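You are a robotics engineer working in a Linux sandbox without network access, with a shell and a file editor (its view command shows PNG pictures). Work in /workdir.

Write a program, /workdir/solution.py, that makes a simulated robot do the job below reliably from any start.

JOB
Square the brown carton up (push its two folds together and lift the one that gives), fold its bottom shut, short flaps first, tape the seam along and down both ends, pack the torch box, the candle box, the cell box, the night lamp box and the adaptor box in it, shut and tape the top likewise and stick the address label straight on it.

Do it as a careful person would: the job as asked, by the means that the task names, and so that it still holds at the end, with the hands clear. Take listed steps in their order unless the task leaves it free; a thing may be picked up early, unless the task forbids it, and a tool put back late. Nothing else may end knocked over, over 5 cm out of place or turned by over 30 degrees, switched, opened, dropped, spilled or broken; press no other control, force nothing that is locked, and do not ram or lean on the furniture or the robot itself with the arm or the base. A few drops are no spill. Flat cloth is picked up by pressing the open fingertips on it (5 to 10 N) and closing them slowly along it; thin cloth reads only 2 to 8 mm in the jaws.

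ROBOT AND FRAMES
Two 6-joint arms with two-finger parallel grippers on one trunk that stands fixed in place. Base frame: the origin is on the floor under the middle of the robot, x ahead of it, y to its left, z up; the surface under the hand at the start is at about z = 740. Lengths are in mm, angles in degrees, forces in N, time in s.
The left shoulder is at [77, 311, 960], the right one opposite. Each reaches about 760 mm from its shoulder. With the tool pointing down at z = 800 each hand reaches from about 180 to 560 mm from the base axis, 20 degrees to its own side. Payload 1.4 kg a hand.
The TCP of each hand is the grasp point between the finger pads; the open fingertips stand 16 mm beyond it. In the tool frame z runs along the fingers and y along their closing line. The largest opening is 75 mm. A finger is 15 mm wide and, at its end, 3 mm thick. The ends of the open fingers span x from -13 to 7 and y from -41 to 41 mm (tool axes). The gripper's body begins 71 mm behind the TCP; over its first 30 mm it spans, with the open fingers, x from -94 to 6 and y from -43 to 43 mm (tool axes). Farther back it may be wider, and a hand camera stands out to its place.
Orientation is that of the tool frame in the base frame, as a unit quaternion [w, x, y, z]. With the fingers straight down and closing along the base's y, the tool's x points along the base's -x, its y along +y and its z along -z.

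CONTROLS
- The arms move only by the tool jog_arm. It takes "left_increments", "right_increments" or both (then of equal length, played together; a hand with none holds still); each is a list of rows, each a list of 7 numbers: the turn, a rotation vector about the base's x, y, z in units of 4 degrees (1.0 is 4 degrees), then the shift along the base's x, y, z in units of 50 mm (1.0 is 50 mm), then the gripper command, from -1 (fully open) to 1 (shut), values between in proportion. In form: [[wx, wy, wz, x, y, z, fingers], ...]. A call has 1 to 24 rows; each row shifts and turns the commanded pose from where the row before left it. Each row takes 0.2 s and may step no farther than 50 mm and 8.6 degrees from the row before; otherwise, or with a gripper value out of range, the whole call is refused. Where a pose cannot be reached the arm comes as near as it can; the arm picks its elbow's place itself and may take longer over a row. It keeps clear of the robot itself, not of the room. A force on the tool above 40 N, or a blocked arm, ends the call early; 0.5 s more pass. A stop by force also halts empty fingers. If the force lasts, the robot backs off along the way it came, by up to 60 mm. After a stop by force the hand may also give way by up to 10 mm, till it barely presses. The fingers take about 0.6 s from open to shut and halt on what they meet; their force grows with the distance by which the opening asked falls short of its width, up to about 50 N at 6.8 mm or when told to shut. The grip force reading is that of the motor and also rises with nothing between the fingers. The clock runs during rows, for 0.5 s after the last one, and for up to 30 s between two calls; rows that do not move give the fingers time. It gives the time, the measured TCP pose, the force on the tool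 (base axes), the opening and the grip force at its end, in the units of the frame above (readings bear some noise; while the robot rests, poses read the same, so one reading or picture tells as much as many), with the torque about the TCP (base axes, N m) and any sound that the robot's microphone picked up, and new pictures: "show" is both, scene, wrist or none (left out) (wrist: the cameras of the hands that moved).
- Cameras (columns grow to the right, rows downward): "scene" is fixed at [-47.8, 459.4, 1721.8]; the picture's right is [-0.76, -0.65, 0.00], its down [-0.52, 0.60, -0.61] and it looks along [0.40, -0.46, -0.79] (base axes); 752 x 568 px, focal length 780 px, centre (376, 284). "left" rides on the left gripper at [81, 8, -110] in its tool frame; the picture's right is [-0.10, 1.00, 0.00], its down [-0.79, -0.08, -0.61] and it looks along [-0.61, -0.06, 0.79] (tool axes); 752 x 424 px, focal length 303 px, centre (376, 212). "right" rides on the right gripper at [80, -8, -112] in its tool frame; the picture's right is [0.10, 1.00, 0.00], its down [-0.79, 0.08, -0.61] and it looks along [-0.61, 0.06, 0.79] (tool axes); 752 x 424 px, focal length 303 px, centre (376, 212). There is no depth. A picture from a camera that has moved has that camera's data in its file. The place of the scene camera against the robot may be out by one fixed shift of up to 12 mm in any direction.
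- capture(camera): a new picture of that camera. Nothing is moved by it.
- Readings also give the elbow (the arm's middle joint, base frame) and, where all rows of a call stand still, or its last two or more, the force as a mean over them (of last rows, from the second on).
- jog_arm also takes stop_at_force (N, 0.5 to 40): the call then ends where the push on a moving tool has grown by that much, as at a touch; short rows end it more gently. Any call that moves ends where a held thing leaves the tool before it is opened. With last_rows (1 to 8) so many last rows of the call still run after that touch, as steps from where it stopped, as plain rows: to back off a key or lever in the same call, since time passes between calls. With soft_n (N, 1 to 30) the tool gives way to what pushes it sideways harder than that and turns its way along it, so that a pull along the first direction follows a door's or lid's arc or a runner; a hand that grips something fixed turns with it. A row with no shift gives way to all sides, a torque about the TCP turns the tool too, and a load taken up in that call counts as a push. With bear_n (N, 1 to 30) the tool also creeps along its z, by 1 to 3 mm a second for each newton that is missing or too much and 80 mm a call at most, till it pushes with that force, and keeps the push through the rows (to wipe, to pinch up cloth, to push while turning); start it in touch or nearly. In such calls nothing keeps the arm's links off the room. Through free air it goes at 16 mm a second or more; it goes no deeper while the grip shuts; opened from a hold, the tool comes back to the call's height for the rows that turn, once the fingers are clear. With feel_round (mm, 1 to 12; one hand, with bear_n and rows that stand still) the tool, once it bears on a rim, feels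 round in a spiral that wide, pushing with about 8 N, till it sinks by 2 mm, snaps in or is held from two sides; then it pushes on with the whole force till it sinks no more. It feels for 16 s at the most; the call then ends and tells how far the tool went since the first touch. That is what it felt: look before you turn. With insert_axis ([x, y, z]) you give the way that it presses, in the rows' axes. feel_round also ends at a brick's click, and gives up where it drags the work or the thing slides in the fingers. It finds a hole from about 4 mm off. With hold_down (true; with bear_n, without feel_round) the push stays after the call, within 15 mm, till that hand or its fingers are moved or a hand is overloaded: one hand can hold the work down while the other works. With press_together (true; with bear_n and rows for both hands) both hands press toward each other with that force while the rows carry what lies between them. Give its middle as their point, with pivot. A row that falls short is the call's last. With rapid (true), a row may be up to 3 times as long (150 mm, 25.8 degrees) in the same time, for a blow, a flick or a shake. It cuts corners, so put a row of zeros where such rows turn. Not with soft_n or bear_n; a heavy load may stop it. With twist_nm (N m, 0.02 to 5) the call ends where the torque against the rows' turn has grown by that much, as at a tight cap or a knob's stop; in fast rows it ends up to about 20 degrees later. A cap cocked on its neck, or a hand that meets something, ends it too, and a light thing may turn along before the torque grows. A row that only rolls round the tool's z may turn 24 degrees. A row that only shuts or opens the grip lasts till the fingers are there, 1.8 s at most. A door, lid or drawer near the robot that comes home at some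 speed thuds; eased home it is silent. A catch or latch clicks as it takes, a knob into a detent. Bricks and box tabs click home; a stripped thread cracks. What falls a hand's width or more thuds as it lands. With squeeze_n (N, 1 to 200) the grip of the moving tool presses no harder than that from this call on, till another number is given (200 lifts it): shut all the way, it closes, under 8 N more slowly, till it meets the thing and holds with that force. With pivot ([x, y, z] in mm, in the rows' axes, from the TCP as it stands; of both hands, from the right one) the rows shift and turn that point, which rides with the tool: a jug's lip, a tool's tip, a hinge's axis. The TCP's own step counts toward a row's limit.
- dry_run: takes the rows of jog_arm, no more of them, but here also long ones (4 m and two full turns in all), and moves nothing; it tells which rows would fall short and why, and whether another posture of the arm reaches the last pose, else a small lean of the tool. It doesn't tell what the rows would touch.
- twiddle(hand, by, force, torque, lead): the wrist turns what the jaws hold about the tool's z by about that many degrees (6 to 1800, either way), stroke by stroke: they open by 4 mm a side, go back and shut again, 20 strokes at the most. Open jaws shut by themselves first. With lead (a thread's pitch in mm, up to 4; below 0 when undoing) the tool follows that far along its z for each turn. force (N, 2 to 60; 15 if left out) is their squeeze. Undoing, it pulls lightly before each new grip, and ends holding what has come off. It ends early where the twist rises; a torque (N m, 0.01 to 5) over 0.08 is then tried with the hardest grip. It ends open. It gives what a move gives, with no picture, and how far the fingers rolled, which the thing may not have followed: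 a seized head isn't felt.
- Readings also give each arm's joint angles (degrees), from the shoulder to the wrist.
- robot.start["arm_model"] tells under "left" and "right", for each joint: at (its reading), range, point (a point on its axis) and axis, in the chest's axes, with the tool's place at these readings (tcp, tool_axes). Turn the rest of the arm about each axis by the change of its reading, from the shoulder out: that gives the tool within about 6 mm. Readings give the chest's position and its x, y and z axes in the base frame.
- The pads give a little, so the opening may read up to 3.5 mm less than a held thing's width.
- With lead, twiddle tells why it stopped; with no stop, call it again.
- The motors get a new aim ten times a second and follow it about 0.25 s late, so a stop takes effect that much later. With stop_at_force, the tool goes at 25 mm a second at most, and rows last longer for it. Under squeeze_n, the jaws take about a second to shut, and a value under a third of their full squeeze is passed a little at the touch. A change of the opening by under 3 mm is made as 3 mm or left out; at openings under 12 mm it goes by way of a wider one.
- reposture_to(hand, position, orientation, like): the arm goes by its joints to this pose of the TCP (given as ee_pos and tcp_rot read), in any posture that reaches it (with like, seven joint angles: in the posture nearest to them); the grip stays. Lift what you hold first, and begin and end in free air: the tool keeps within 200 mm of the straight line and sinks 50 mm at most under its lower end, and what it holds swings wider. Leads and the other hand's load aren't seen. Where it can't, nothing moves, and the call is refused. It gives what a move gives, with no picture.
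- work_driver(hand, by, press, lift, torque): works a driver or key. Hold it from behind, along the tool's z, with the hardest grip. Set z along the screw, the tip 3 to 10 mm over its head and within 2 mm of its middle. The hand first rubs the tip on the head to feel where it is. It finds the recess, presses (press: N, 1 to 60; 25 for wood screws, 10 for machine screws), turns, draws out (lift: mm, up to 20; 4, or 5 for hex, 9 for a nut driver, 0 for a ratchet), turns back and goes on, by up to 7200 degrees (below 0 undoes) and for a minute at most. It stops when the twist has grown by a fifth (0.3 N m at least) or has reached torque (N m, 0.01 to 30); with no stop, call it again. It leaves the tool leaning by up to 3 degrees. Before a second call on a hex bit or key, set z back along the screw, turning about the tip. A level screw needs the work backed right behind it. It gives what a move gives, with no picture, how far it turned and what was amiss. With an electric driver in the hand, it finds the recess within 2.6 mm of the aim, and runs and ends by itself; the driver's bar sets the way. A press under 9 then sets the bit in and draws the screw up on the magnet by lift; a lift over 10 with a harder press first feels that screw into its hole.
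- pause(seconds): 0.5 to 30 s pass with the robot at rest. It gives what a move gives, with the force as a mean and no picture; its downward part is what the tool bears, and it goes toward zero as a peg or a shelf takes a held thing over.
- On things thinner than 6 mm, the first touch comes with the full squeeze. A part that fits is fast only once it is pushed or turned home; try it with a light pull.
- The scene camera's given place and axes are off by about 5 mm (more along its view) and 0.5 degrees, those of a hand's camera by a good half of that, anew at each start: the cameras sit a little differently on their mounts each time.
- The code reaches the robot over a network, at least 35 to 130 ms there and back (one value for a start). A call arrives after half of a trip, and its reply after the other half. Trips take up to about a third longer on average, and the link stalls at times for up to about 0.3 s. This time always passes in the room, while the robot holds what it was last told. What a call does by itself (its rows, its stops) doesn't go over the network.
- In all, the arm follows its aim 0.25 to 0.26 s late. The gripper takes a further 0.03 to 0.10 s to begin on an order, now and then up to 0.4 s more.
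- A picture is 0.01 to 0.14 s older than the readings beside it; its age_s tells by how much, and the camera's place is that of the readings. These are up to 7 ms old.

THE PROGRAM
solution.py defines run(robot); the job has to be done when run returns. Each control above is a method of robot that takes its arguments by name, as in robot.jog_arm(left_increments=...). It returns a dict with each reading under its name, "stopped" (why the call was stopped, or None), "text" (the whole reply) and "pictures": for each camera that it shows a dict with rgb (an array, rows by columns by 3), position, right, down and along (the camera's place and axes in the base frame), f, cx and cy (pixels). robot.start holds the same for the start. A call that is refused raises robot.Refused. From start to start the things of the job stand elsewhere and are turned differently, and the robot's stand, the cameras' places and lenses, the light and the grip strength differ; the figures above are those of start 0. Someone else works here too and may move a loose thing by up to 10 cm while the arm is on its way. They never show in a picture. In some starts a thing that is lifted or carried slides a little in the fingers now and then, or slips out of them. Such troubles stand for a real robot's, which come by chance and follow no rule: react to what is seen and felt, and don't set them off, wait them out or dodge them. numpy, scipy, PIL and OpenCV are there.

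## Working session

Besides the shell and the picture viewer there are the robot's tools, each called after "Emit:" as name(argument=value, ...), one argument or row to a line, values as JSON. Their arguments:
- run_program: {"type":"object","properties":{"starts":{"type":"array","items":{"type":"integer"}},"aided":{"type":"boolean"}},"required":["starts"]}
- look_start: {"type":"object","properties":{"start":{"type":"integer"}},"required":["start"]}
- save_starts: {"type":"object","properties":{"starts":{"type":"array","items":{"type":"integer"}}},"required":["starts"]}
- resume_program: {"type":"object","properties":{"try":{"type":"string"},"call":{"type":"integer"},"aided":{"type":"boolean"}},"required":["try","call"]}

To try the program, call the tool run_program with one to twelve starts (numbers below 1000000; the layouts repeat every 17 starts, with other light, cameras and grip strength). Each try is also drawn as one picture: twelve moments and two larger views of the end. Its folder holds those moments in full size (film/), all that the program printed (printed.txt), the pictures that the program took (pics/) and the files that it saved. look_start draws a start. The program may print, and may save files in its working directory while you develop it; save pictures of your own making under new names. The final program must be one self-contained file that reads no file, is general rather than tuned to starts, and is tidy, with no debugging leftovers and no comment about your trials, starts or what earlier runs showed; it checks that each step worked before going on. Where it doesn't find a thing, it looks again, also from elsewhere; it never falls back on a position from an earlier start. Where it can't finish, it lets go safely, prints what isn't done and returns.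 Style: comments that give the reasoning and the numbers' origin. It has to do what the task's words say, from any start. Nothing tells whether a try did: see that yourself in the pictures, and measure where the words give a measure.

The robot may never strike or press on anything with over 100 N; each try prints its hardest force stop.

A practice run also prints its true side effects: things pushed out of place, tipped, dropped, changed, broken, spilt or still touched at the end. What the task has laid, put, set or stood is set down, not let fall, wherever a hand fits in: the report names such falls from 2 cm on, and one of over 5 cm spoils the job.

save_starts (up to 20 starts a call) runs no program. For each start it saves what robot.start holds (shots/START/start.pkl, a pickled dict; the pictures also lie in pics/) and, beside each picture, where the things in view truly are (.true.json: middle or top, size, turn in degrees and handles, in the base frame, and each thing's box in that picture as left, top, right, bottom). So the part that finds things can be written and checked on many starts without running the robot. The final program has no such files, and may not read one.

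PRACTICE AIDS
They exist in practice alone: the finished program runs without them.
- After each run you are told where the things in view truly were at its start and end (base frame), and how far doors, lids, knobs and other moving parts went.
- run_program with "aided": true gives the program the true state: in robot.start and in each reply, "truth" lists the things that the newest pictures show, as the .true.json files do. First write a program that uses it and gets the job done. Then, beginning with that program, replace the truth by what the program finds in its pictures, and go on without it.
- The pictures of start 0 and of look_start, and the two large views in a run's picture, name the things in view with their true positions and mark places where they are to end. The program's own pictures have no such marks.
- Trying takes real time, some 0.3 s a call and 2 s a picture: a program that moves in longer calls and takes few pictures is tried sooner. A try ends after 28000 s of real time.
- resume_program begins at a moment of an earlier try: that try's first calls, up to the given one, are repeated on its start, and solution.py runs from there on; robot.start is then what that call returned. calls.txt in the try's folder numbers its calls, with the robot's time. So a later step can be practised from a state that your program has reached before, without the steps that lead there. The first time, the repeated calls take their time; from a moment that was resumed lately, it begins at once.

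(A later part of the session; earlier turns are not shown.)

```bash
cd /workdir; cat src/h_*.py
```

```text
# ---------------------------------------------------------------------------------------------
# Squaring the carton up. It lies flat on one long wall. The hands push its two folds together,
# and the right one lifts its fold as that gives. Dead flat, the folds are in line and only jam;
# so it is first opened a little with the left hand on the ledge that shows of the lower layer.
# A row is the left hand's (lean, tilt, place) and the right one's (pitch, place).
# ---------------------------------------------------------------------------------------------

LEDGE = -(DEPTH / 2 + FLAP)     # where the lower long flap ends, 4 mm beyond the short one on it
CAGE = 29.5, 51.0               # how far from the fold the fingertips lie on its two walls
AJAR = 7.0                      # from this angle on, the folds give to a push
CRACKED = 36.0                  # any wider, and the upper layer meets the hand on the ledge
WALL_STOP = 135.0               # creases spring back by a third, so from here to square
# 20 N let the table's friction take the other hand's push. The tips' sloping end would slide off
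# the ledge without a push ahead.
PINNING = vec(4, 0, -20)
SQUARING_BOUNDS = {False: ((17, -35, -20, -10, -42), (24, 15, 35, 45, 20)),     # flat
                   True: ((-15, -25, 0, -10, -42), (45, 25, 0, 45, 20))}        # ajar


def pin(bed, row, ahead, height):
    attitude = bed @ ry(-row[..., 0]) @ rx(row[..., 1]) @ rz(-90) @ DOWN
    return touching(attitude, place(bed, vec(LEDGE + ahead, row[..., 2], height)), DOWNWARD)


def chock(bed, row, angle, out=0, height=0):
    """Shut fingertips on the table, against the lower fold. They lean away as its wall rises."""
    attitude = bed @ rx(-max(0, angle - 58)) @ ry(-row[..., 0]) @ rz(row[..., 1]) @ DOWN
    return touching(attitude, place(bed, vec(row[..., 4], LENGTH / 2 + 9 + out, height)), DOWNWARD)


def cage_width(angle):
    """The fingers open with the fold; held still, they would wedge on it."""
    return min(norm(vec(CAGE[1] - CAGE[0] * cos(max(angle, 55)), CAGE[0] * sin(max(angle, 55)))), FULL_OPENING)


def cage(bed, row, angle, out=0):
    """The lower finger lies on the rising wall, the upper one on the wall that it lifts."""
    pitch, along, steep = row[..., 3], row[..., 4], max(angle, 55)
    lean = atan2(CAGE[0] * sin(steep), CAGE[1] - CAGE[0] * cos(steep))
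    point = vec(along, CAGE[0] * cos(steep) - LENGTH / 2 - (WIDTH + out) * cos(angle),
                max(0, 2 * CARD + (WIDTH + out) * sin(angle) - CAGE[0] * sin(steep)))
    spot = vec(10 * np.tanh(pitch / 5) - 3, -cage_width(angle) / 2, TIP)
    return bed @ shift(point) @ rx(lean) @ ry(-pitch) @ DOWN @ shift(-spot), spot


def crowding(bot, balls):
    """The risk for a carton that takes up these balls. A box only costs the work of moving it."""
    return nearness(gaps(balls, bot.blocks("carton", *BOXES) + BODY).min(-1), 4) + sum(
        0.15 * above(-gaps(balls, bot.things[name].blocks()).min(-1), -12, 6) for name in BOXES if name in bot.things)


def make_room(bot, balls):
    for name in BOXES:
        if name in bot.things and gaps(balls, bot.things[name].blocks()).min() < 3:
            move_box(bot, name, balls)


def sweep(carton):
    """Balls that fill what the carton takes up while it is squared, in the frame of its bed."""
    return np.vstack([fill(carton.lying(np.eye(4), angle).blocks(), spacing)
                      for angle, spacing in ((2, 60), (45, 250), (90, 250), (WALL_STOP, 250))]
                     + [vec(np.linspace(LEDGE, -LEDGE, 7), LENGTH / 2 + 25, 35, 15)])    # the leaning wall's foot


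def squaring_risk(bot, bed, start, rows):
    others, ajar = bot.blocks("carton"), start > AJAR
    best, play = ((0, 0, 0, 0, -15), (25, 25, 1, 20, 25)) if ajar else ((17, 0, 20, 0, -35), (2, 15, 20, 20, 20))
    total = 0.02 * (((rows[:, :5] - best) / play) ** 2).sum(-1)
    for angle in (start, 50, 100, WALL_STOP) if ajar else (start, 25):
        tools, openings = {"right": cage(bed, rows, angle, 22 * (angle == start))[0]}, {"left": 0, "right": cage_width(angle)}
        if angle <= 100:
            tools["left"] = (chock(bed, rows, angle) if ajar else pin(bed, rows, -12 * (angle == start), CARD))[0]
        walls = [(bed @ pose, half) for pose, half in bot.things["carton"].lying(np.eye(4), angle).blocks()]
        pushes = {"left": (PINNING / (1 + (ajar or angle == start)), vec(0, 0, TIP))}
        total = total + 0.7 * bot.risk(tools, openings, others, walls, alone=angle > 100, pushes=pushes)
    # Afterwards a hand has to get at the flaps, between them and the robot's deck.
    total = total + (not ajar) * nearness(place(bed, (LEDGE, 0, 0))[..., 0] - 242, 10)
    return total + nearness(bot.table_margin(place_all(bed, vec(LEDGE - 12, (-20, 40), 0))), 5)


def slide_carton(bot, goal):
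    """Draw the flat carton over the table with the fingertips of both hands pressed on it."""
    carton, others = bot.things["carton"], bot.blocks("carton")
    bed = carton.bed()

    def touches(rows, share):
        found = {}
        for hand, row in zip(HANDS, np.split(rows, 2, -1)):
            frame = between(bed, goal, share) @ shift(row[..., 0], -WIDTH / 2 - 120 * MIRROR[hand], 3 * CARD)
            found[hand] = touching(frame @ rz(row[..., 1]) @ ry(-row[..., 2]) @ DOWN, origin(frame), DOWNWARD, 40)
        return found

    def tools(rows, share, height=0):
        return {hand: raised(height) @ pose for hand, (pose, _) in touches(rows, share).items()}

    def risk(rows):
        return (sum(bot.risk(tools(rows, share), 40, others) for share in (0, 1))
                + 0.03 * ((rows / ((50, 200, 20) * 2)) ** 2).sum(-1))

    rows = choose(risk, (-40, -110, -10) * 2, (90, 110, 35) * 2, "slide the carton", 500, 9)
    for hand, tool in tools(rows, 0, 30).items():
        bot.travel(hand, tool, opening=40)
    ways = {hand: unit(origin(tools(rows, 1)[hand] - tools(rows, 0)[hand])) for hand in HANDS}
    for share, force in ((0, 0), (0, 8), (0.5, 8), (1, 8), (1, 3)):
        drag = 0.4 * (share > 0)    # the friction of card on the table
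        bot.move(tools(rows, share), {hand: (force * (DOWNWARD + drag * ways[hand]), spot)
                                      for hand, (_, spot) in touches(rows, share).items()}, 60)
    bot.move(tools(rows, 1, 40), speed=150)
    bot.things["carton"] = carton.lying(goal, carton.corner)


def look_at_lying(bot):
    carton = bot.things["carton"]
    guesses = [carton.lying(carton.bed(), angle) for angle in (2, 20, 40, 60, 85)]
    return bot.look("carton", HANDS, carton_freedom(15, 0, 0), guesses)


def plan_squaring(bot):
    """The hands' row for the carton where it lies, after sliding it if they have no room there."""
    for bearable in (0.5, 0.9, 1.5, None):
        carton = look_at_lying(bot)
        bed, (low, high) = carton.bed(), SQUARING_BOUNDS[carton.corner > AJAR]

        def beds(rows):
            return bed @ shift(rows[..., 5], rows[..., 6], 0) @ rz(rows[..., 7])

        def risk(rows):
            return (squaring_risk(bot, beds(rows), 2, rows) + 0.05 * norm(rows[:, 5:] / (60, 60, 15))
                    + crowding(bot, move_balls(beds(rows), sweep(carton))))

        here = partial(squaring_risk, bot, bed, carton.corner)
        if carton.corner > AJAR:
            break
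        stay = not bearable or least(here, low, high)[0] + crowding(bot, move_balls(bed, sweep(carton))) < bearable
        goal = bed if stay else beds(choose(risk, low + (-140, -140, -30), high + (140, 140, 30), "square up", 600, 10))
        # Boxes are easier to get at now than when the carton stands next to them.
        make_room(bot, np.vstack([move_balls(goal, sweep(carton)), work_place(bot, Carton(np.eye(4)))[1]]))
        if stay:
            break
        slide_carton(bot, goal)
    return choose(here, low, high, "square up")


def pin_ledge(bot, bed, row):
    """Feel for the table, slide in until the upper layer stops the fingertips, and go down.
    How far down they get tells what they are on. Gives how far ahead they are."""
    def feel(ahead, force):
        pose, spot = pin(bed, row, ahead, 0)
        bot.move({"left": pose}, {"left": (rotate(bed, force), spot)}, 40)
        return place(inverse(bed) @ bot.arm["left"].pose, spot) - (LEDGE, 0, 0)

    bot.settle({"left": pin(bed, row, -12, 8)[0]}, 2.5)
    table, height, edge = feel(-12, (0, 0, -8))[2], 7.0, 0.0
    for _ in range(3):
        bot.move({"left": pin(bed, row, edge - 10, table + height + 3)[0]}, speed=40)
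        bot.settle({"left": pin(bed, row, edge - 8, table + height)[0]}, 1.0)
        bot.move({"left": pin(bed, row, edge + 3, table + height)[0]}, speed=20)
        log("  slid", place(inverse(bed) @ bot.arm["left"].pose, pin(bed, row, 0, 0)[1]))  # DEBUG
        reached, _, level = feel(edge + 5, (0.7, 0, -8)) - (0, 0, table)
        log("  pin", table, height, reached, level); peek(bot, "left")  # DEBUG
        if 1.4 < level < 5.2:
            return reached
        bot.move({"left": pin(bed, row, reached, table + 14)[0]}, speed=40)
        height, edge = (height - 2.5, edge) if level > CARD else (height + 2, reached + 5)
    raise Trouble("the lower layer could not be pinned")


def raise_fold(bot, row, angles, inward, left_hand=None):
    """Lift the caged fold through these angles, while the left hand does what `left_hand` gives
    for each: a pose and a push. False if the fold has slipped from the fingers."""
    carton = bot.things["carton"]
    bed = carton.bed()
    for angle in angles:
        pose, spot = cage(bed, row, angle)
        bot.arm["right"].opening = cage_width(angle - 5)
        # 2.5 N along the arc bend the creases; the push down the wall keeps the fold in the fingers.
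        poses, pushes = {"right": pose}, {"right": (rotate(bed @ rx(-angle), (0, inward(angle), 2.5)), spot)}
        if left_hand:
            poses["left"], pushes["left"] = left_hand(angle)
        done = bot.move(poses, pushes, 50)
        bot.things["carton"] = carton.lying(bed, angle)
        astray = rotate(inverse(bed @ rx(-angle)), place(bot.arm["right"].pose, spot) - place(pose, spot))
        log("  ", round(angle), astray.round(), bot.arm["right"].width); angle == angles[-1] and peek(bot)  # DEBUG
        if astray[1] > 18 or not done:
            return False
    return True


def meet_fold(bot, row, push):
    carton = bot.things["carton"]
    bed = carton.bed()
    bot.fingers("right", cage_width(carton.corner), squeeze=14, rows=1)     # so that the fold can open them
    bot.move({"right": raised(6) @ cage(bed, row, carton.corner, 22)[0]})
    for out in (20, 0):
        pose, spot = cage(bed, row, carton.corner, out)
        bot.move({"right": pose}, {"right": (rotate(bed, push * (1, out == 0, 1)), spot)}, 50)


def leave_fold(bot, row, kept):
    """Let the walls spring back to the share of their angle that they keep, and take the hand off."""
    carton = bot.things["carton"]
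    bed, rest = carton.bed(), kept * carton.corner
    bot.move({"right": [cage(bed, row, angle, 6)[0] for angle in np.linspace(carton.corner, rest - 4, 5)[1:]]
              + [raised(up) @ cage(bed, row, rest - 4, out)[0] for out, up in ((25, 0), (42, 3), (48, 25))]})
    bot.things["carton"] = carton.lying(bed, rest)


def crack_open(bot, row):
    bed = bot.things["carton"].bed()
    ahead = pin_ledge(bot, bed, row)
    pose, spot = pin(bed, row, ahead, CARD)
    bot.move({"left": pose}, {"left": (rotate(bed, PINNING), spot)}, 60)
    meet_fold(bot, row, vec(0, 3.5, -3))    # along the table, for the fold is only 5 mm off it
    if raise_fold(bot, row, (13, 25, CRACKED), lambda angle: 2.5):
        bot.wait(5)
    leave_fold(bot, row, 0.38)
    bot.move({"left": [pin(bed, row, ahead - 2, 8)[0], pin(bed, row, -15, 16)[0], pin(bed, row, -22, 70)[0]]})


def push_open(bot, row):
    bed, start = bot.things["carton"].bed(), bot.things["carton"].corner

    def inward(angle):
        """At first the push has to point below the other fold, or the carton only tips. Once the
        wall is upright, it presses the carton on the table and frees the left hand."""
        return np.interp(angle, (25, 45, 75, 100, 112, WALL_STOP), (9, 6, 6, 12, 9, 3.5))

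    def chocking(angle):
        pose, spot = chock(bed, row, angle)
        return pose, (rotate(bed, (0, -0.6 * inward(angle) * cos(angle), -10)), spot)

    bot.settle({"left": chock(bed, row, start, 0, 6)[0]}, 2)
    bot.press("left", chock(bed, row, start), 10)
    meet_fold(bot, row, vec(0, 4, 0))
    steps = np.linspace(start, 100, int(abs(100 - start) / 13) + 2)[1:]
    upright = raise_fold(bot, row, steps, inward, chocking)
    angle = bot.things["carton"].corner
    bot.move({"left": [chock(bed, row, angle, 6, 8)[0], chock(bed, row, angle, 25, 50)[0]]})
    bot.rest("left")
    if upright and raise_fold(bot, row, (112, 124, WALL_STOP), inward):
        bot.wait(8)
    leave_fold(bot, row, 0.68 if upright else 0.5)


def square_up(bot, attempt):
    for _ in range(3):
        row = plan_squaring(bot)
        bed, start = bot.things["carton"].bed(), bot.things["carton"].corner
        bot.travel("right", raised(45) @ cage(bed, row, start, 24)[0], opening=cage_width(start))
        bot.travel("left", (chock(bed, row, start, 8, 45) if start > AJAR else pin(bed, row, -18, 30))[0], opening=0)
        bot.confirm_carton()
        (push_open if start > AJAR else crack_open)(bot, row)
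        if bot.things["carton"].corner > 70 and look_at_lying(bot).corner > 80:
            return
    raise Trouble("the carton does not stay square")


# ---------------------------------------------------------------------------------------------
# Moving and turning the squared carton.
# ---------------------------------------------------------------------------------------------


def grounded(carton, pose):
    """The pose, raised or lowered until the carton just touches the table."""
    return raised(TABLE - corners(carton.but(pose=pose).blocks())[..., 2].min(-1)) @ pose


def carry_carton(bot, goals):
    """Pinch one of the upper flaps and set the carton down at one of the goals. If no hand
    can turn a lying carton that far, it is stood up where it is."""
    carton, others = bot.things["carton"], bot.blocks("carton")
    shape = carton.but(pose=np.eye(4))
    rim = fill(shape.blocks(), 110)

    def way(goal, row, share):
        lift = row[..., 3] * min(1, 8 * share, 8 - 8 * share)
        return raised(lift) @ grounded(carton, between(carton.pose, goal, share))

    def pinch(side, row, out=0, slant=0):
        return (shape.flap(side) @ shift(CARD / 2, row[..., 0], FLAP - 10) @ ry(slant) @ rx(row[..., 1])
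                @ rz(90 + 180 * np.round(row[..., 2])) @ raised(out) @ DOWN)

    def risk(hand, side, goal, rows):
        total = 0.02 * ((rows / (100, 60, 100, 50, 15)) ** 2).sum(-1)
        for share, out in ((0, 42), (0, 0), (0.2, 0), (0.45, 0), (0.8, 0), (1, 0), (1, 42)):
            at = carton.but(pose=way(goal, rows, share))
            tool = at.pose @ pinch(side, rows, out, rows[:, 4] * (share == 0))
            total = total + 0.5 * bot.risk({hand: tool}, 36 * (share in (0, 1)), others + at.blocks([(side, UPPER)]),
                                           [at.panel(side, UPPER)], alone=True)
            if 0 < share < 1:
                total = total + nearness(gaps(move_balls(at.pose, rim), others + BODY).min(-1), 5)
        return total

    bounds = (-65, -70, 0, 14, 0), (65, 70, 1, 100, 22)
    heights = np.array([origin(carton.flap(side))[2] for side in range(4)])
    options = [(0, goal) for goal in goals]
    if abs(carton.pose[2, 2]) < 0.5:
        hinge = unit(np.cross(carton.pose[:3, 2], goals[0][:3, 2]))
        options.append((0.7, Thing(carton.pose, []).varied(np.r_[0, 0, 0, 90 * hinge]).pose))
    _, hand, side, goal = min(((cost + least(partial(risk, hand, side, goal), *bounds, 120, 3)[0], hand, side, goal)
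                               for cost, goal in options for hand in HANDS
                               for side in np.flatnonzero(heights > heights.max() - 20)), key=lambda o: o[0])
    row = choose(partial(risk, hand, side, goal), *bounds, "carry the carton")
    log("  by", hand, side)  # DEBUG
    bot.rest(OTHER[hand])
    bot.travel(hand, carton.pose @ pinch(side, row, 45, row[4]), opening=45)
    bot.confirm_carton()
    bot.settle({hand: carton.pose @ pinch(side, row, 0, row[4])}, 3)
    if bot.fingers(hand, 0) < 0.5:
        raise Trouble("the flap was missed")
    try:
        bot.move({hand: [way(goal, row, share) @ pinch(side, row) for share in np.linspace(0.2, 0.88, 7)]}, speed=120)
        bot.move({hand: raised(8) @ way(goal, row, 1) @ pinch(side, row)}, learn=0.9)
        bot.move({hand: raised(-2) @ way(goal, row, 1) @ pinch(side, row)}, speed=40)
    finally:
        carton.pose = grounded(carton, bot.arm[hand].pose @ inverse(pinch(side, row)))
    bot.fingers(hand, 36)
    carton.pose = grounded(carton, goal)
    bot.move({hand: carton.pose @ pinch(side, row, 50)}, speed=150)


def tip_over(bot):
    """Lay the carton on its far wall. A finger of each hand presses on a long wall; between these
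    two points the carton swings as they lift its near end over the far one."""
    carton, others = bot.things["carton"], bot.blocks("carton")
    start, foot = carton.pose, shift(LENGTH / 2, 0, LEDGE)

    def way(angle, lift=0):
        return raised(lift) @ start @ shift(-TIP_BACK * min(angle / 65, 1), 0, 0) @ foot @ ry(angle) @ inverse(foot)

    def touch(hand, row, angle, lift=0, out=0):
        side, flipped = -MIRROR[hand], np.round(row[..., 3])
        spot = vec(0, side * (1 - 2 * flipped) * FULL_OPENING / 2, TIP)     # the outer finger's pad
        attitude = (shift(-origin(start)) @ start @ ry(row[..., 0] + row[..., 2] * angle / 90)
                    @ rx(-side * row[..., 1]) @ rz(180 * flipped) @ DOWN)
        point = place(way(angle, lift), (20 - LENGTH / 2, side * (WIDTH / 2 + CARD + out), 15))
        return shift(point) @ attitude @ shift(-spot), spot

    def risk(rows):
        total = 0.1 * ((rows[:, [1, 5]] / 30) ** 2 + (rows[:, [2, 6]] / 90 - 1) ** 2).mean(-1)
        for angle in (0, 45, 90):
            tools = {hand: touch(hand, r, angle, 0, 12)[0] for hand, r in zip(HANDS, np.split(rows, 2, -1))}
            total = total + 0.5 * bot.risk(tools, FULL_OPENING, others + carton.but(pose=way(angle)).blocks())
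        return total

    rows = choose(risk, (-80, 10, 0, 0) * 2, (0, 45, 90, 1) * 2, "turn the carton over", 900, 14)
    rows = dict(zip(HANDS, np.split(rows, 2)))

    def poses(*steps):
        return {hand: [touch(hand, row, *step)[0] for step in steps] for hand, row in rows.items()}

    bot.rest("right")
    for hand, (pose,) in poses((0, 30, 20)).items():
        bot.travel(hand, pose, opening=FULL_OPENING)
    bot.confirm_carton()
    bot.settle({hand: pose for hand, (pose,) in poses((0, 0, 10)).items()}, 2.5)
    # The pads bear the carton's 1.1 N at a squeeze of 4 N; under more the soft wrists buckle.
    for steps, borne, speed in (([(0, 0)], 0, 40), ([(10, 0), (20, 0)], 0.3, 40),
                                ([(35, 5), (50, 10), (65, 10)], 0.5, 80), ([(75, 0), (90, -3)], 0, 50)):
        bot.move(poses(*steps), {hand: (rotate(start, (0, 4 * MIRROR[hand], borne)), touch(hand, row, 0)[1])
                                 for hand, row in rows.items()}, speed)
    bot.move(poses((90, 0, 15), (90, 0, 28)))
    bot.things["carton"] = carton.but(pose=way(90))
    if bot.look("carton", HANDS, carton_freedom(3, 2), [carton]).pose[2, 2] > 0.5:
        raise Trouble("the carton did not tip over")


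def bring_to_work(bot):
    """Carry the empty carton to its work place, if it isn't there. It is the same both ways round."""
    for _ in range(3):
        carton = bot.things["carton"]
        if carton.pose[2, 2] > 0.5 and carton.pose[0, 0] - 0.6 * carton.pose[1, 0] < 0:
            carton.pose, carton.flaps = carton.pose @ rz(180), np.roll(carton.flaps, 2, 1)
        goal = cleared_place(bot, carton.but(pose=np.eye(4)))
        if carton.away_from(carton.but(pose=goal)) < 35:
            return
        carry_carton(bot, [goal, goal @ rz(180)])
        bot.look("carton", HANDS, carton_freedom())
    raise Trouble("the carton does not stand in its place")


def stand_up(bot, attempt):
    if attempt:
        bot.look("carton", HANDS, carton_freedom())
    bring_to_work(bot)


def turn_over(bot, attempt):
    if bot.look("carton", HANDS, carton_freedom(3, 2)).flaps[UPPER].min() > 45:
        if bot.things["carton"].pose[2, 2] > 0.5:
            tip_over(bot)
        carton = bot.things["carton"]       # from here on its top flaps are the upper ones
        bot.things["carton"] = carton.but(pose=carton.pose @ ry(180), corner=180 - carton.corner,
                                          flaps=np.repeat([[0.0], [90.0]], 4, 1))
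    bring_to_work(bot)


# ---------------------------------------------------------------------------------------------
# Folding flaps. A crease that is held for some seconds keeps 0.6 of its bend. A long flap jams
# on a short one that stands up by more than a few degrees.
# ---------------------------------------------------------------------------------------------

KEPT, OVERFOLD, SHUT = 0.58, 150.0, 89.0


class Pusher:
    """A hand that folds one flap to the angle `last`. Its fingers straddle the flap and the outer
    one pushes with its pad: on the slippery back of a finger, the tube would slide and fold flat.
    Above the flap they shut, and roll so that the palm fits between the other flaps. A row is the
    hand's lean, tilt and roll, each at first and at last, and its place along the flap. A first
    roll below 0 means the other finger."""

    def __init__(self, hand, carton, side, last, row):
        self.hand, self.carton, self.side, self.last, self.row = hand, carton, side, last, row
        self.first, self.force = carton.flaps[UPPER, side], 4.0

    def flap(self, angle):
        return self.carton.flap(self.side, UPPER, angle)

    def opening(self, angle):
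        return 34 * (angle <= 60)

    def touch(self, angle, out=0):
        row, flap, share = self.row, self.flap(angle), max(angle, 0) / self.last
        lean, tilt = (row[..., i] + (row[..., i + 1] - row[..., i]) * share for i in (0, 2))
        finger = np.sign(row[..., 4])
        roll = 78 * finger + row[..., 4] + row[..., 5] * np.interp(angle, (60, min(self.last, 115)), (0, 1))
        attitude = self.carton.wall(self.side) @ ry(lean) @ rx(tilt) @ rz(roll) @ DOWN
        # Near the flap's edge the push is light; later the tips keep further from slipping off it.
        lever = np.interp(angle, (0, 50, 80, 150), (62, 60, 54, 48))
        pose, spot = touching(attitude, place(flap, vec(CARD + out, row[..., 6], lever)), -flap[:3, 0])
        inward = vec(0, finger * self.opening(angle) / 2, 0)
        return pose @ shift(inward), spot - inward


def plan_pushers(bot, carton, sides, lasts, places=(0, 0), further=lambda pushers: 0):
    """A pusher for each hand, for two opposite flaps."""
    others, folding = bot.blocks("carton"), [(side, UPPER) for side in sides]

    def pushers(rows):
        return [Pusher(hand, carton, *job) for hand, *job in zip(HANDS, sides, lasts, np.split(rows, 2, -1))]

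    def risk(rows):
        both = pushers(rows)
        total = further(both) + 0.03 * ((rows / ((40, 90, 20, 40, 90, 120, 900) * 2)) ** 2).sum(-1)
        for stage in (-90, 60, 74, 105, 180)[:4 + (max(lasts) > 105)]:
            angles = np.clip(stage, [p.first for p in both], lasts)
            now, openings = carton.folded(sides, angles), {p.hand: p.opening(a) for p, a in zip(both, angles)}
            tools = {p.hand: p.touch(angle, 12 * (stage < 0))[0] for p, angle in zip(both, angles)}
            pushes = {p.hand: (-6 * now.flap(p.side)[:3, 0], vec(0, 0, TIP)) for p in both if stage > 0}
            total = total + bot.risk(tools, openings, others + now.blocks(folding), [now.panel(*f) for f in folding],
                                     pushes=pushes)
            for p in both:      # only the very tips are to touch, and the inner one not at all
                tool, flap = tools[p.hand], now.flap(p.side)
                fingers = hand_balls(openings[p.hand])[:FINGER_COUNT]
                shanks = move_balls(tool, fingers[fingers[:, 2] < -10])
                total = total + nearness(gaps(shanks, [now.panel(p.side, UPPER)]).min(-1), 2)
                if not openings[p.hand]:
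                    total = total + nearness(-tool[..., :3, 2] @ flap[:3, 0] - 0.1, 0.05)
                if stage == 74:     # the inner finger comes in over the flap's edge
                    total = total + nearness(np.sign(p.row[:, 4]) * (tool[..., :3, 1] @ flap[:3, 0]) + 0.05, 0.05)
        return total

    low, high = ([value for at in places for value in (*bounds, at + play)]
                 for bounds, play in (((-5, -25, -40, -40, -24, -100), -3), ((28, 50, 40, 40, 24, 100), 3)))
    return pushers(choose(risk, low, high, "fold the flaps", 900, 14))


def meet_flaps(bot, pushers):
    for p in pushers:
        bot.travel(p.hand, raised(35) @ p.touch(p.first, 12)[0], opening=p.opening(p.first))
    if len(pushers) == 2:
        bot.confirm_carton()
    bot.move({p.hand: p.touch(p.first, 12)[0] for p in pushers}, learn=0.9)
    bot.settle({p.hand: p.touch(p.first, 2)[0] for p in pushers}, 2.5)


def push_flaps(bot, pushers, angles, weight=2.0):
    """Fold in steps, pushing harder where a flap trails. While the push is still level, a little
    `weight` on the flaps keeps the light carton from sliding."""
    for angle in [a for a in angles if a > min(p.first for p in pushers)]:
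        touches = {p.hand: p.touch(angle) for p in pushers}
        down = np.interp(angle, (20, 50), (weight, 0))
        for p in pushers:
            bot.arm[p.hand].opening = p.opening(angle)
        bot.move({hand: pose for hand, (pose, _) in touches.items()},
                 {p.hand: (rotate(p.flap(angle), (-p.force, 0, -down)), touches[p.hand][1]) for p in pushers}, 60)
        for p in pushers:
            pose, spot = touches[p.hand]
            behind = rotate(inverse(p.flap(angle)), place(bot.arm[p.hand].pose, spot) - place(pose, spot))
            p.force = np.clip(p.force + 0.3 * behind[0], 2, 10)     # a hand gives by 0.3 N a mm
            bot.things["carton"].flaps[UPPER, p.side] = angle
            p.behind = behind  # DEBUG
        log("   ", angle, *[a for p in pushers for a in (p.hand[0], p.behind.round(), p.force)]); 18 < angle < 45 and peek(bot)  # DEBUG
    peek(bot)  # DEBUG


def leave_flaps(bot, pushers, rest):
    """Let the flaps spring back against the fingertips, and lift these off."""
    bot.move({p.hand: [p.touch((p.last + rest) / 2, 3)[0], p.touch(rest, 3)[0], raised(15) @ p.touch(rest, 15)[0] @ raised(-20)]
              for p in pushers}, speed=100)
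    bot.things["carton"].flaps[UPPER, [p.side for p in pushers]] = rest


def fold_bottom(bot, attempt):
    """Each pair of flaps is folded from both sides at once, so that the pushes cancel."""
    carton = bot.look("carton", HANDS, carton_freedom(flaps=15)) if attempt else bot.things["carton"]
    for sides, angles, enough in (((NEAR, FAR), (6, 20, 40, 60, 80, 100, 120, 135, OVERFOLD + 3 * attempt), 80),
                                  ((LEFT, RIGHT), (4, 12, 25, 42, 60, 72, 82, SHUT), 38)):
        if carton.flaps[UPPER, list(sides)].min() < enough:
            pushers = plan_pushers(bot, carton, sides, [angles[-1]] * 2)
            bot.rest("right")
            meet_flaps(bot, pushers)
            push_flaps(bot, pushers, angles + angles[-1:])
            bot.wait(7 + 5 * attempt)
            leave_flaps(bot, pushers, KEPT * angles[-1])
            carton = bot.look("carton", HANDS, carton_freedom(flaps=15), [carton.folded(sides, 0.7 * enough)])
            if carton.flaps[UPPER, list(sides)].min() < enough:
                raise Trouble("a bottom flap sprang open again")


def fold_top(bot, attempt):
    """The boxes lie under the far flap, so it can't be creased hard enough to stay down. The right
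    hand holds it until the left long flap lies on it. 25 N on a flap also hold the carton still."""
    carton = bot.look("carton", HANDS, carton_freedom(3, 15))
    long = plan_pushers(bot, carton.folded((NEAR, FAR), 90), (LEFT, RIGHT), (SHUT, SHUT), (-12, 10))

    def holding(short):
        held = {"right": short[1].touch(98)[0]}
        return sum(bot.risk({"left": long[0].touch(angle, out)[0], **held}, {"left": long[0].opening(angle), "right": 0}, [])
                   + bot.risk(held, 0, [carton.folded([LEFT], angle).panel(LEFT, UPPER)], alone=True)
                   for angle, out in ((0, 12), (60, 0), (SHUT, 0))) / 2

    short = plan_pushers(bot, carton, (NEAR, FAR), (OVERFOLD, 98), (20, -20), holding)
    bot.rest("right")
    meet_flaps(bot, short)
    push_flaps(bot, short, (6, 20, 40, 60, 80, 96), 1)
    for force in (12, 25):
        bot.press("right", short[1].touch(100), force)
    push_flaps(bot, short[:1], (112, 128, 140, OVERFOLD))
    bot.wait(6)
    leave_flaps(bot, short[:1], KEPT * OVERFOLD)
    meet_flaps(bot, long[:1])
    push_flaps(bot, long[:1], (4, 12, 25, 38, 50, 60, 74, 86), 0.5)
    for force in (11, 22):
        bot.press("left", long[0].touch(90), force)
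    leave_flaps(bot, short[1:], 86)
    meet_flaps(bot, long[1:])
    push_flaps(bot, long[1:], (4, 12, 25, 38, 50, 60, 74, SHUT), 0.5)
    bot.wait(6)
    leave_flaps(bot, long, KEPT * SHUT)
    if bot.look("carton", HANDS, carton_freedom(3, 15)).flaps[UPPER].min() < 38:
        raise Trouble("a top flap sprang open again")
```

```bash
cd /workdir; cat src/g_*.py src/z_*.py src/k_*.py
```

```text
# ---------------------------------------------------------------------------------------------
# Keeping track of things. All are found once; each is measured again just before it is touched.
# ---------------------------------------------------------------------------------------------

# Joint angles from which a hand sees the table. Each joint varies widely, so its error shows.
SURVEY = ((-10, 0, 75, 75, 100, -65), (10, 15, 60, 70, 85, -95), (60, -15, 120, 65, 130, -90),
          (65, 15, 85, 70, 120, -100), (65, 0, 100, 70, 145, 0), (45, 10, 70, 75, 80, 75),
          (65, 20, 75, 55, 105, 105), (0, 20, 95, 45, 30, 100), (-20, -5, 105, 55, 25, 90))
REST = (-20, -10, 90, 76, 62, -42)      # high up and to the side, looking at the middle
# Until the table has been seen, the arms keep above all that could stand on it or beside it.
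UNSEEN = [block((500, 0, 790), (700, 1600, 120)), block((760, 0, 880), (400, 1600, 280)),
          block((500, 720, 830), (700, 400, 200)), block((500, -780, 850), (700, 400, 300))]
SLIDES = vec(50, 50, 0, 0, 0, 20)       # how a thing on the table may differ from what is expected
PROVEN = 0.7                            # a wrongly placed outline meets edges along 0.6 of it at most


def carton_freedom(corner=6.0, flaps=6.0, tilt=0.7):
    return np.r_[50, 50, 2 * tilt, tilt, tilt, 20, corner, np.broadcast_to(flaps, 4), [4 * tilt] * 4]


FLAT = carton_freedom(0, 0, 0)


class Watcher(Planner):
    """A planner that learns from pictures where the things are."""

    def __init__(self, robot):
        super().__init__(robot)
        self.cameras = {name: Camera(name) for name in CAMERA_ERRORS}

    def view(self, name):
        view = View(self.cameras[name], self.robot.capture(camera=name)["pictures"][name], self.arm)
        self.cameras[name].mount = view.mount
        return view

    def rest(self, *hands):
        for hand in hands:
            if np.abs(self.arm[hand].q - REST).max() > 5:
                self.travel(hand, self.arm[hand].tool_pose(REST))

    def table_margin(self, points, pose=None):
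        """How far all of the points lie inside the table's edges."""
        local = place_all(inverse(self.things["table"].pose if pose is None else pose), points)
        return (TABLE_SIZE / 2 - np.abs(local))[..., :2].min((-1, -2))

    def tour(self, again):
        self.things = {"unseen": Thing(np.eye(4), UNSEEN)}
        self.rest(*HANDS)
        views = []
        for hand in HANDS:
            for q in SURVEY:
                self.travel(hand, self.arm[hand].tool_pose(q + again * vec(-8, -3, -2, 0, -8, 0)), opening=0)
                views.append(self.view(hand))
            self.rest(hand)
        return views + [self.view("scene")]

    def calibrate(self, names, views, reaches):
        """Measure these things together with the errors of the arms and cameras."""
        things = fit([self.things[name] for name in names], [FLAT] + [SLIDES] * (len(names) - 1),
                     views, self.blocks("table", *names), reaches, calibrate=True)
        self.things.update(zip(names, things))
        for hand, arm in self.arm.items():
            errors = self.cameras[hand].errors
            arm.base, arm.offset = Linkage(hand, errors[BASE]).base, errors[JOINTS]

    def find_table(self, views):
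        """The wall behind it and the floor before it are greyish too, so its edges decide."""
        points = corners(self.things["carton"].blocks())

        def possible(poses):    # under the carton, and in front of the robot's foot
            return (self.table_margin(points, poses) > -20) & (origin(poses)[..., 0] - TABLE_SIZE[0] / 2 > 90)

        def best(tables):
            return max((fit([table], [SLIDES], views, BODY, (20, 5))[0] for table in tables), key=lambda t: t.proof)

        table = best(find(table_at(shift(570, y, TABLE)), views, (170, 120), 6, possible) for y in (-280, -100, 80))
        poses = table.pose @ shift(np.arange(-420, 421, 35), 0, 0)
        self.things["table"] = best([table] + [table.but(pose=pose) for pose in poses if possible(pose)])

    def survey(self, attempt=0):
        """Find everything. The flat carton, large and of known size, serves as a calibration chart."""
        views = self.tour(attempt)
        for camera in self.cameras.values():
            camera.grey = np.median(np.vstack([v.table_shades() for v in views if v.camera is camera]), 0)
        flat = Carton(np.eye(4)).lying(shift(400, 0, TABLE), 2.0)
        self.things = {"carton": find(flat, views, (220, 300), 60)}
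        self.calibrate(["carton"], views, (60, 25, 8, 4))
        self.find_table(views)
        table = self.things["table"].pose @ shift(0, 0, -TABLE)
        wanted = {"gun": gun_at(table @ shift(0, 0, GUN_LEVEL)),
                  "feeder": feeder_at(table @ shift(0, 0, LABEL_LEVEL)),
                  "board": board_at(table @ shift(0, 0, BOARD_LEVEL))}
        wanted.update({name: Box(name, table @ raised(TABLE + size[2] / 2)) for name, size in BOXES.items()})
        for name, thing in wanted.items():
            self.things[name] = self.locate(name, [thing], views, SLIDES, TABLE_SIZE[:2] / 2,
                                            90 if name in BOXES else 45)
        self.calibrate(["carton"] + [name for name in ("gun", "feeder", *BOXES)
                                     if self.things[name].proof > PROVEN], views, (6, 4))
        missing = [name for name, thing in self.things.items() if thing.proof < PROVEN and name != "table"]
        if missing:
            raise Trouble("not found: " + ", ".join(missing))

    def locate(self, name, guesses, views, freedom, reach, turn):
        """The best fitting of the guesses, taken as they are or moved to where their colour shows."""
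        others, found, tried = self.blocks(name, "table") + self.carried(), [], []

        def untried(poses):
            return gaps(vec(*origin(poses).T, 0), others + tried) > 10

        def proof():
            return max([thing.proof for thing in found], default=0)

        for guess in guesses:
            if np.max(reach) < 200 and proof() < 0.85:
                found += fit([guess], [freedom], views, others, (20, 7, 4))
        for enough in (0.85, 0.75, PROVEN, PROVEN):
            spots = []
            for guess in guesses:
                if proof() < enough:
                    rough = find(guess, views, reach, turn, untried)
                    found += fit([rough], [freedom], views, others, (30, 10, 4))
                    spots.append(block(origin(rough.pose), (30, 30, 30)))
            tried += spots
        return max(found, key=lambda thing: thing.proof)

    def in_sight(self, hand, tools, opening, points, blocks):
        """The share of the points that the hand's camera would see from each of the tool poses."""
        mount = self.cameras[hand].mount
        eyes = origin(tools @ mount)[..., None, :]
        rays, distances = unit(points - eyes), norm(points - eyes)
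        local = rays @ (tools @ mount)[..., :3, :3]
        seen = (np.abs(local[..., :2]) < local[..., 2:] * (1.1, 0.62)).all(-1)    # the picture's edges
        seen &= depth_along(eyes, rays, blocks) > distances
        other = sparse(self.balls(OTHER[hand])) + (0, 0, 0, 15)
        for balls in (move_balls(tools, hand_balls(opening)[:-7] + (0, 0, 0, 4)), other):
            centres = balls[..., :3] - eyes
            along = rays @ np.swapaxes(centres, -1, -2)
            aside = (norm(centres) ** 2 - balls[..., 3] ** 2)[..., None, :] - along**2
            seen &= ~((aside < 0) & (along > 0) & (along < distances[..., None])).any(-1)
        return seen.mean(-1)

    def face(self, hand, points, hiding, distance, elsewhere=False):
        """Take a hand to where its camera sees the points, from about that far."""
        arm, blocks, middle = self.arm[hand], self.blocks(), points.mean(0)
        mount = self.cameras[hand].mount
        bearing, eye = atan2(*(middle - origin(arm.base))[1::-1]), origin(arm.pose @ mount)

        def tools(rows):
            swing, lean, roll, across, down, far = np.moveaxis(rows, -1, 0)
            target = place(mount, unit(vec(across, down, 1)) * far[..., None] * distance)
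            return shift(middle) @ rz(bearing + swing) @ ry(-lean) @ DOWN @ rz(roll) @ shift(-target)

        def risk(rows):
            poses = tools(rows)
            sight = unit(middle - origin(poses @ mount))
            # Seen aslant and from the hand's own side, walls and flaps show their height.
            cost = 2 * (1 - self.in_sight(hand, poses, 0, points, hiding))
            cost += norm(sight - unit(vec(0.45, 0.5 * MIRROR[hand], -0.75))) ** 2
            cost += 0.3 * (rows[:, 5] - 1) ** 2 + 0.03 * norm(arm.joints(poses)[0] - arm.q) / 60
            cost += elsewhere * np.exp(-norm(origin(poses @ mount) - eye) / 100)
            return 0.15 * cost + self.risk({hand: poses}, 0, blocks, margin=25)

        row = choose(risk, (-70, -10, -110, -0.8, -0.55, 0.7), (70, 80, 110, 0.8, 0.1, 1.4), "look", 300, 6)
        log("  view", hand, "%.2f" % self.in_sight(hand, tools(row), 0, points, hiding), origin(tools(row) @ mount) - middle, arm.joints(tools(row))[0].round())  # DEBUG
        self.travel(hand, tools(row), opening=0)

    def glance(self, name, cameras, freedom=SLIDES, guesses=(), reach=130, turn=45):
        """Measure a thing from where the cameras are now. False if it doesn't show well enough."""
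        views = [self.view(camera) for camera in cameras]
        thing = self.locate(name, [self.things[name], *guesses], views, freedom, reach, turn)
        good = thing.proof > PROVEN and thing.doubt[:2].max() < 3
        judge(self, name, thing)  # DEBUG
        if good:
            self.things[name] = thing
        return good

    def hover(self, hand, name, pose_for, opening=FULL_OPENING):
        """Go to a pose next to a thing, and make sure that nobody has moved it meanwhile."""
        planned = self.things[name]
        for _ in range(2):
            before = self.things[name]
            self.travel(hand, pose_for(before), opening=opening)
            if not self.glance(name, [hand, "scene"]):
                raise Trouble("the %s is not where it was" % name)
            if self.things[name].away_from(planned) > 35:   # the grip has to be planned anew
                break
            if self.things[name].away_from(before) < 12:
                return
        raise Trouble("the %s has been moved" % name)

    def confirm_carton(self):
        """With the hands about to touch the carton, make sure that nobody has moved it meanwhile."""
        before = self.things["carton"]
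        if self.glance("carton", CAMERA_ERRORS, carton_freedom(1, 2)) and self.things["carton"].away_from(before) > 12:
            raise Trouble("the carton has been moved")
        self.things["carton"] = before

    def check_hold(self, hand, cameras, noticeable):
        """Measure how the held thing sits in the fingers. It can only slide and turn along the pads."""
        arm, views = self.arm[hand], [self.view(camera) for camera in cameras]
        gripped = arm.held.but(pose=arm.pose @ arm.held.pose, hand=arm.pose)
        seen, = fit([gripped], [vec(5, 1, 5, 0.7, 6, 0.7)], views, self.blocks("table"), (20, 8, 4))
        slid = inverse(arm.pose) @ seen.pose @ inverse(arm.held.pose); log("  held", arm.holds, origin(slid), rotation_vector(slid), seen.away_from(gripped)); judge(self, arm.holds, seen); gripped.proof = 0; judge(self, arm.holds, gripped)  # DEBUG
        if seen.proof > 0.6 and seen.away_from(gripped) > noticeable:
            arm.held.pose = inverse(arm.pose) @ seen.pose

    def look(self, name, hands, freedom=SLIDES, guesses=()):
        """Go and measure a thing. If it isn't where it should be, look from elsewhere and wider."""
        thing, hiding = self.things[name], self.blocks(name, "table")
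        points = np.random.default_rng(0).permutation(corners(thing.blocks()))[:24]
        distance = 160 + 0.7 * norm(np.ptp(points, axis=0))
        for again in range(4):
            for hand in hands:
                self.face(hand, points, hiding, distance + 50 * again, elsewhere=again > 0)
            if self.glance(name, (*hands, "scene"), freedom, guesses, 130 + 60 * again**2, 45 + 45 * again):
                return self.things[name]
        raise Trouble("the %s can't be found" % name)


# ---------------------------------------------------------------------------------------------
# The job.
# ---------------------------------------------------------------------------------------------

STEPS = [("squaring the carton", square_up, 5), ("standing it up", stand_up, 3),
         ("folding its bottom", fold_bottom, 3), ("taping its bottom", tape_seam, 4),
         ("turning it over", turn_over, 3),
         *[("packing the " + name, partial(pack_box, name), 4) for name in BOXES],
         ("folding its top", fold_top, 3), ("taping its top", tape_seam, 4),
         ("putting the gun back", return_gun, 3), ("sticking the label on", stick_label, 3)]


def let_go(bot):
    """After a trouble: lay down what is still held, and take both hands out of the work."""
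    for hand, arm in bot.arm.items():
        if arm.held and arm.width > 8:
            if arm.holds == "gun":
                put_gun(bot, bot.picked_from)
            else:
                bot.travel(hand, raised(45) @ bot.picked_from @ inverse(arm.held.pose), 150)
                put_box(bot, hand, bot.picked_from, FULL_OPENING)
        elif arm.held:      # it has slipped out, and lies somewhere below
            bot.release(hand)
        elif arm.width > arm.opening + 1:
            bot.fingers(hand, min(arm.width + 25, FULL_OPENING))
        bot.relax(hand)
        bot.move({hand: [arm.pose, raised(25) @ arm.pose @ raised(-35)]})
    bot.rest(*HANDS)


def perform(bot, step, attempts):
    """Each step begins by looking, so it can be begun again from wherever it went wrong."""
    for attempt in range(attempts):
        try:
            return step(bot, attempt)
        except Trouble as trouble:
            log("!! TROUBLE", trouble); peek(bot)  # DEBUG
            let_go(bot)
            if attempt == attempts - 1:
                raise


def run(robot):
    bot, left_to_do = Watcher(robot), list(STEPS)
    try:
        perform(bot, Watcher.survey, 3)
        while left_to_do:
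            perform(bot, *left_to_do[0][1:])
            left_to_do.pop(0)
        bot.rest(*HANDS)
    except (Trouble, robot.Refused) as trouble:
        print("Stopped: %s. Not done: %s." % (trouble, "; ".join(name for name, *_ in left_to_do) or "nothing"))
# ---------------------------------------------------------------------------------------------
# The label. It is pinched by the end that sticks out of the feeder and laid along the seam, its
# drooping far end first. The left hand dabs that end down before the right one lets go.
# ---------------------------------------------------------------------------------------------


def label_grip(row):
    """The hand on the label, 22 mm in from its end. A row is its turn, its pitch and its side."""
    return (shift(22 - LABEL[0] / 2, 0, 0) @ rz(row[..., 0]) @ ry(90 + row[..., 1])
            @ rz(90 + 180 * np.round(row[..., 2])) @ raised(-TIP))


def stick_label(bot, attempt):
    carton = bot.look("carton", HANDS, carton_freedom(3, 2))
    feeder = bot.look("feeder", ["right"])
    top, others = levelled(carton.pose) @ raised(TOP), bot.blocks("feeder")

    def risk(rows):
        total = 0.01 * (rows[:, 0] / 30) ** 2 + 0.03 * ((rows[:, 1] - 15) / 10) ** 2
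        for at in (feeder.pose, feeder.pose @ shift(-40, 0, 0), top @ raised(20), top @ shift(-50, 0, 20)):
            total = total + bot.risk({"right": at @ label_grip(rows)}, 20, others + feeder.blocks()[1:], alone=True)
        return total

    grip = label_grip(choose(risk, (-60, 0, 0), (60, 35, 1), "take the label"))
    bot.rest("left")
    bot.hover("right", "feeder", lambda thing: thing.pose @ shift(-45, 0, 0) @ grip, 30)
    tool = bot.things["feeder"].pose @ grip
    bot.settle({"right": bot.things["feeder"].pose @ shift(-28, 0, 0) @ grip})
    bot.settle({"right": tool})
    width = bot.fingers("right", 0)
    log("  width", width)  # DEBUG
    if width < 0.15:
        raise Trouble("the label was missed")
    bot.move({"right": raised(25) @ tool}, speed=40)
    bot.move({"right": raised(130) @ tool})
    bot.travel("right", top @ shift(15, 0, 95) @ grip, 150)
    bot.settle({"right": top @ shift(15, 0, 75) @ grip})
    bot.move({"right": [top @ shift(*step) @ grip for step in ((8, 0, 50), (0, 0, 30), (-4, 0, 20))]}, speed=40)

    def dab(row, along, height=0):
        return touching(top @ rx(-row[..., 0]) @ ry(-row[..., 1]) @ rz(row[..., 2]) @ DOWN,
                        place(top, (along, 0, height)), DOWNWARD)

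    def dab_risk(rows):
        return 0.02 * ((rows[:, :2] / 30) ** 2).sum(-1) + sum(
            bot.risk({"left": dab(rows, along)[0]}, 0, bot.blocks("carton"), carton.blocks()) for along in (0, 45))

    row = choose(dab_risk, (0, -30, -150), (50, 45, 150), "press the label on")
    bot.travel("left", dab(row, 25, 35)[0], opening=0)
    for force in (0, 6):
        bot.press("left", dab(row, 25), force)
    bot.fingers("right", 16)
    bot.move({"right": top @ shift(-50, 0, 20) @ grip}, speed=30)
    bot.move({"right": top @ shift(-60, -60, 90) @ grip}, speed=150)
    for last, along in ((25, 0), (0, -25), (-25, -47), (-47, 47)):
        bot.move({"left": [dab(row, last, 18)[0], dab(row, along, 18)[0], dab(row, along)[0]]})
        bot.press("left", dab(row, along), 6)
    bot.move({"left": dab(row, along, 50)[0]}, speed=150)
```

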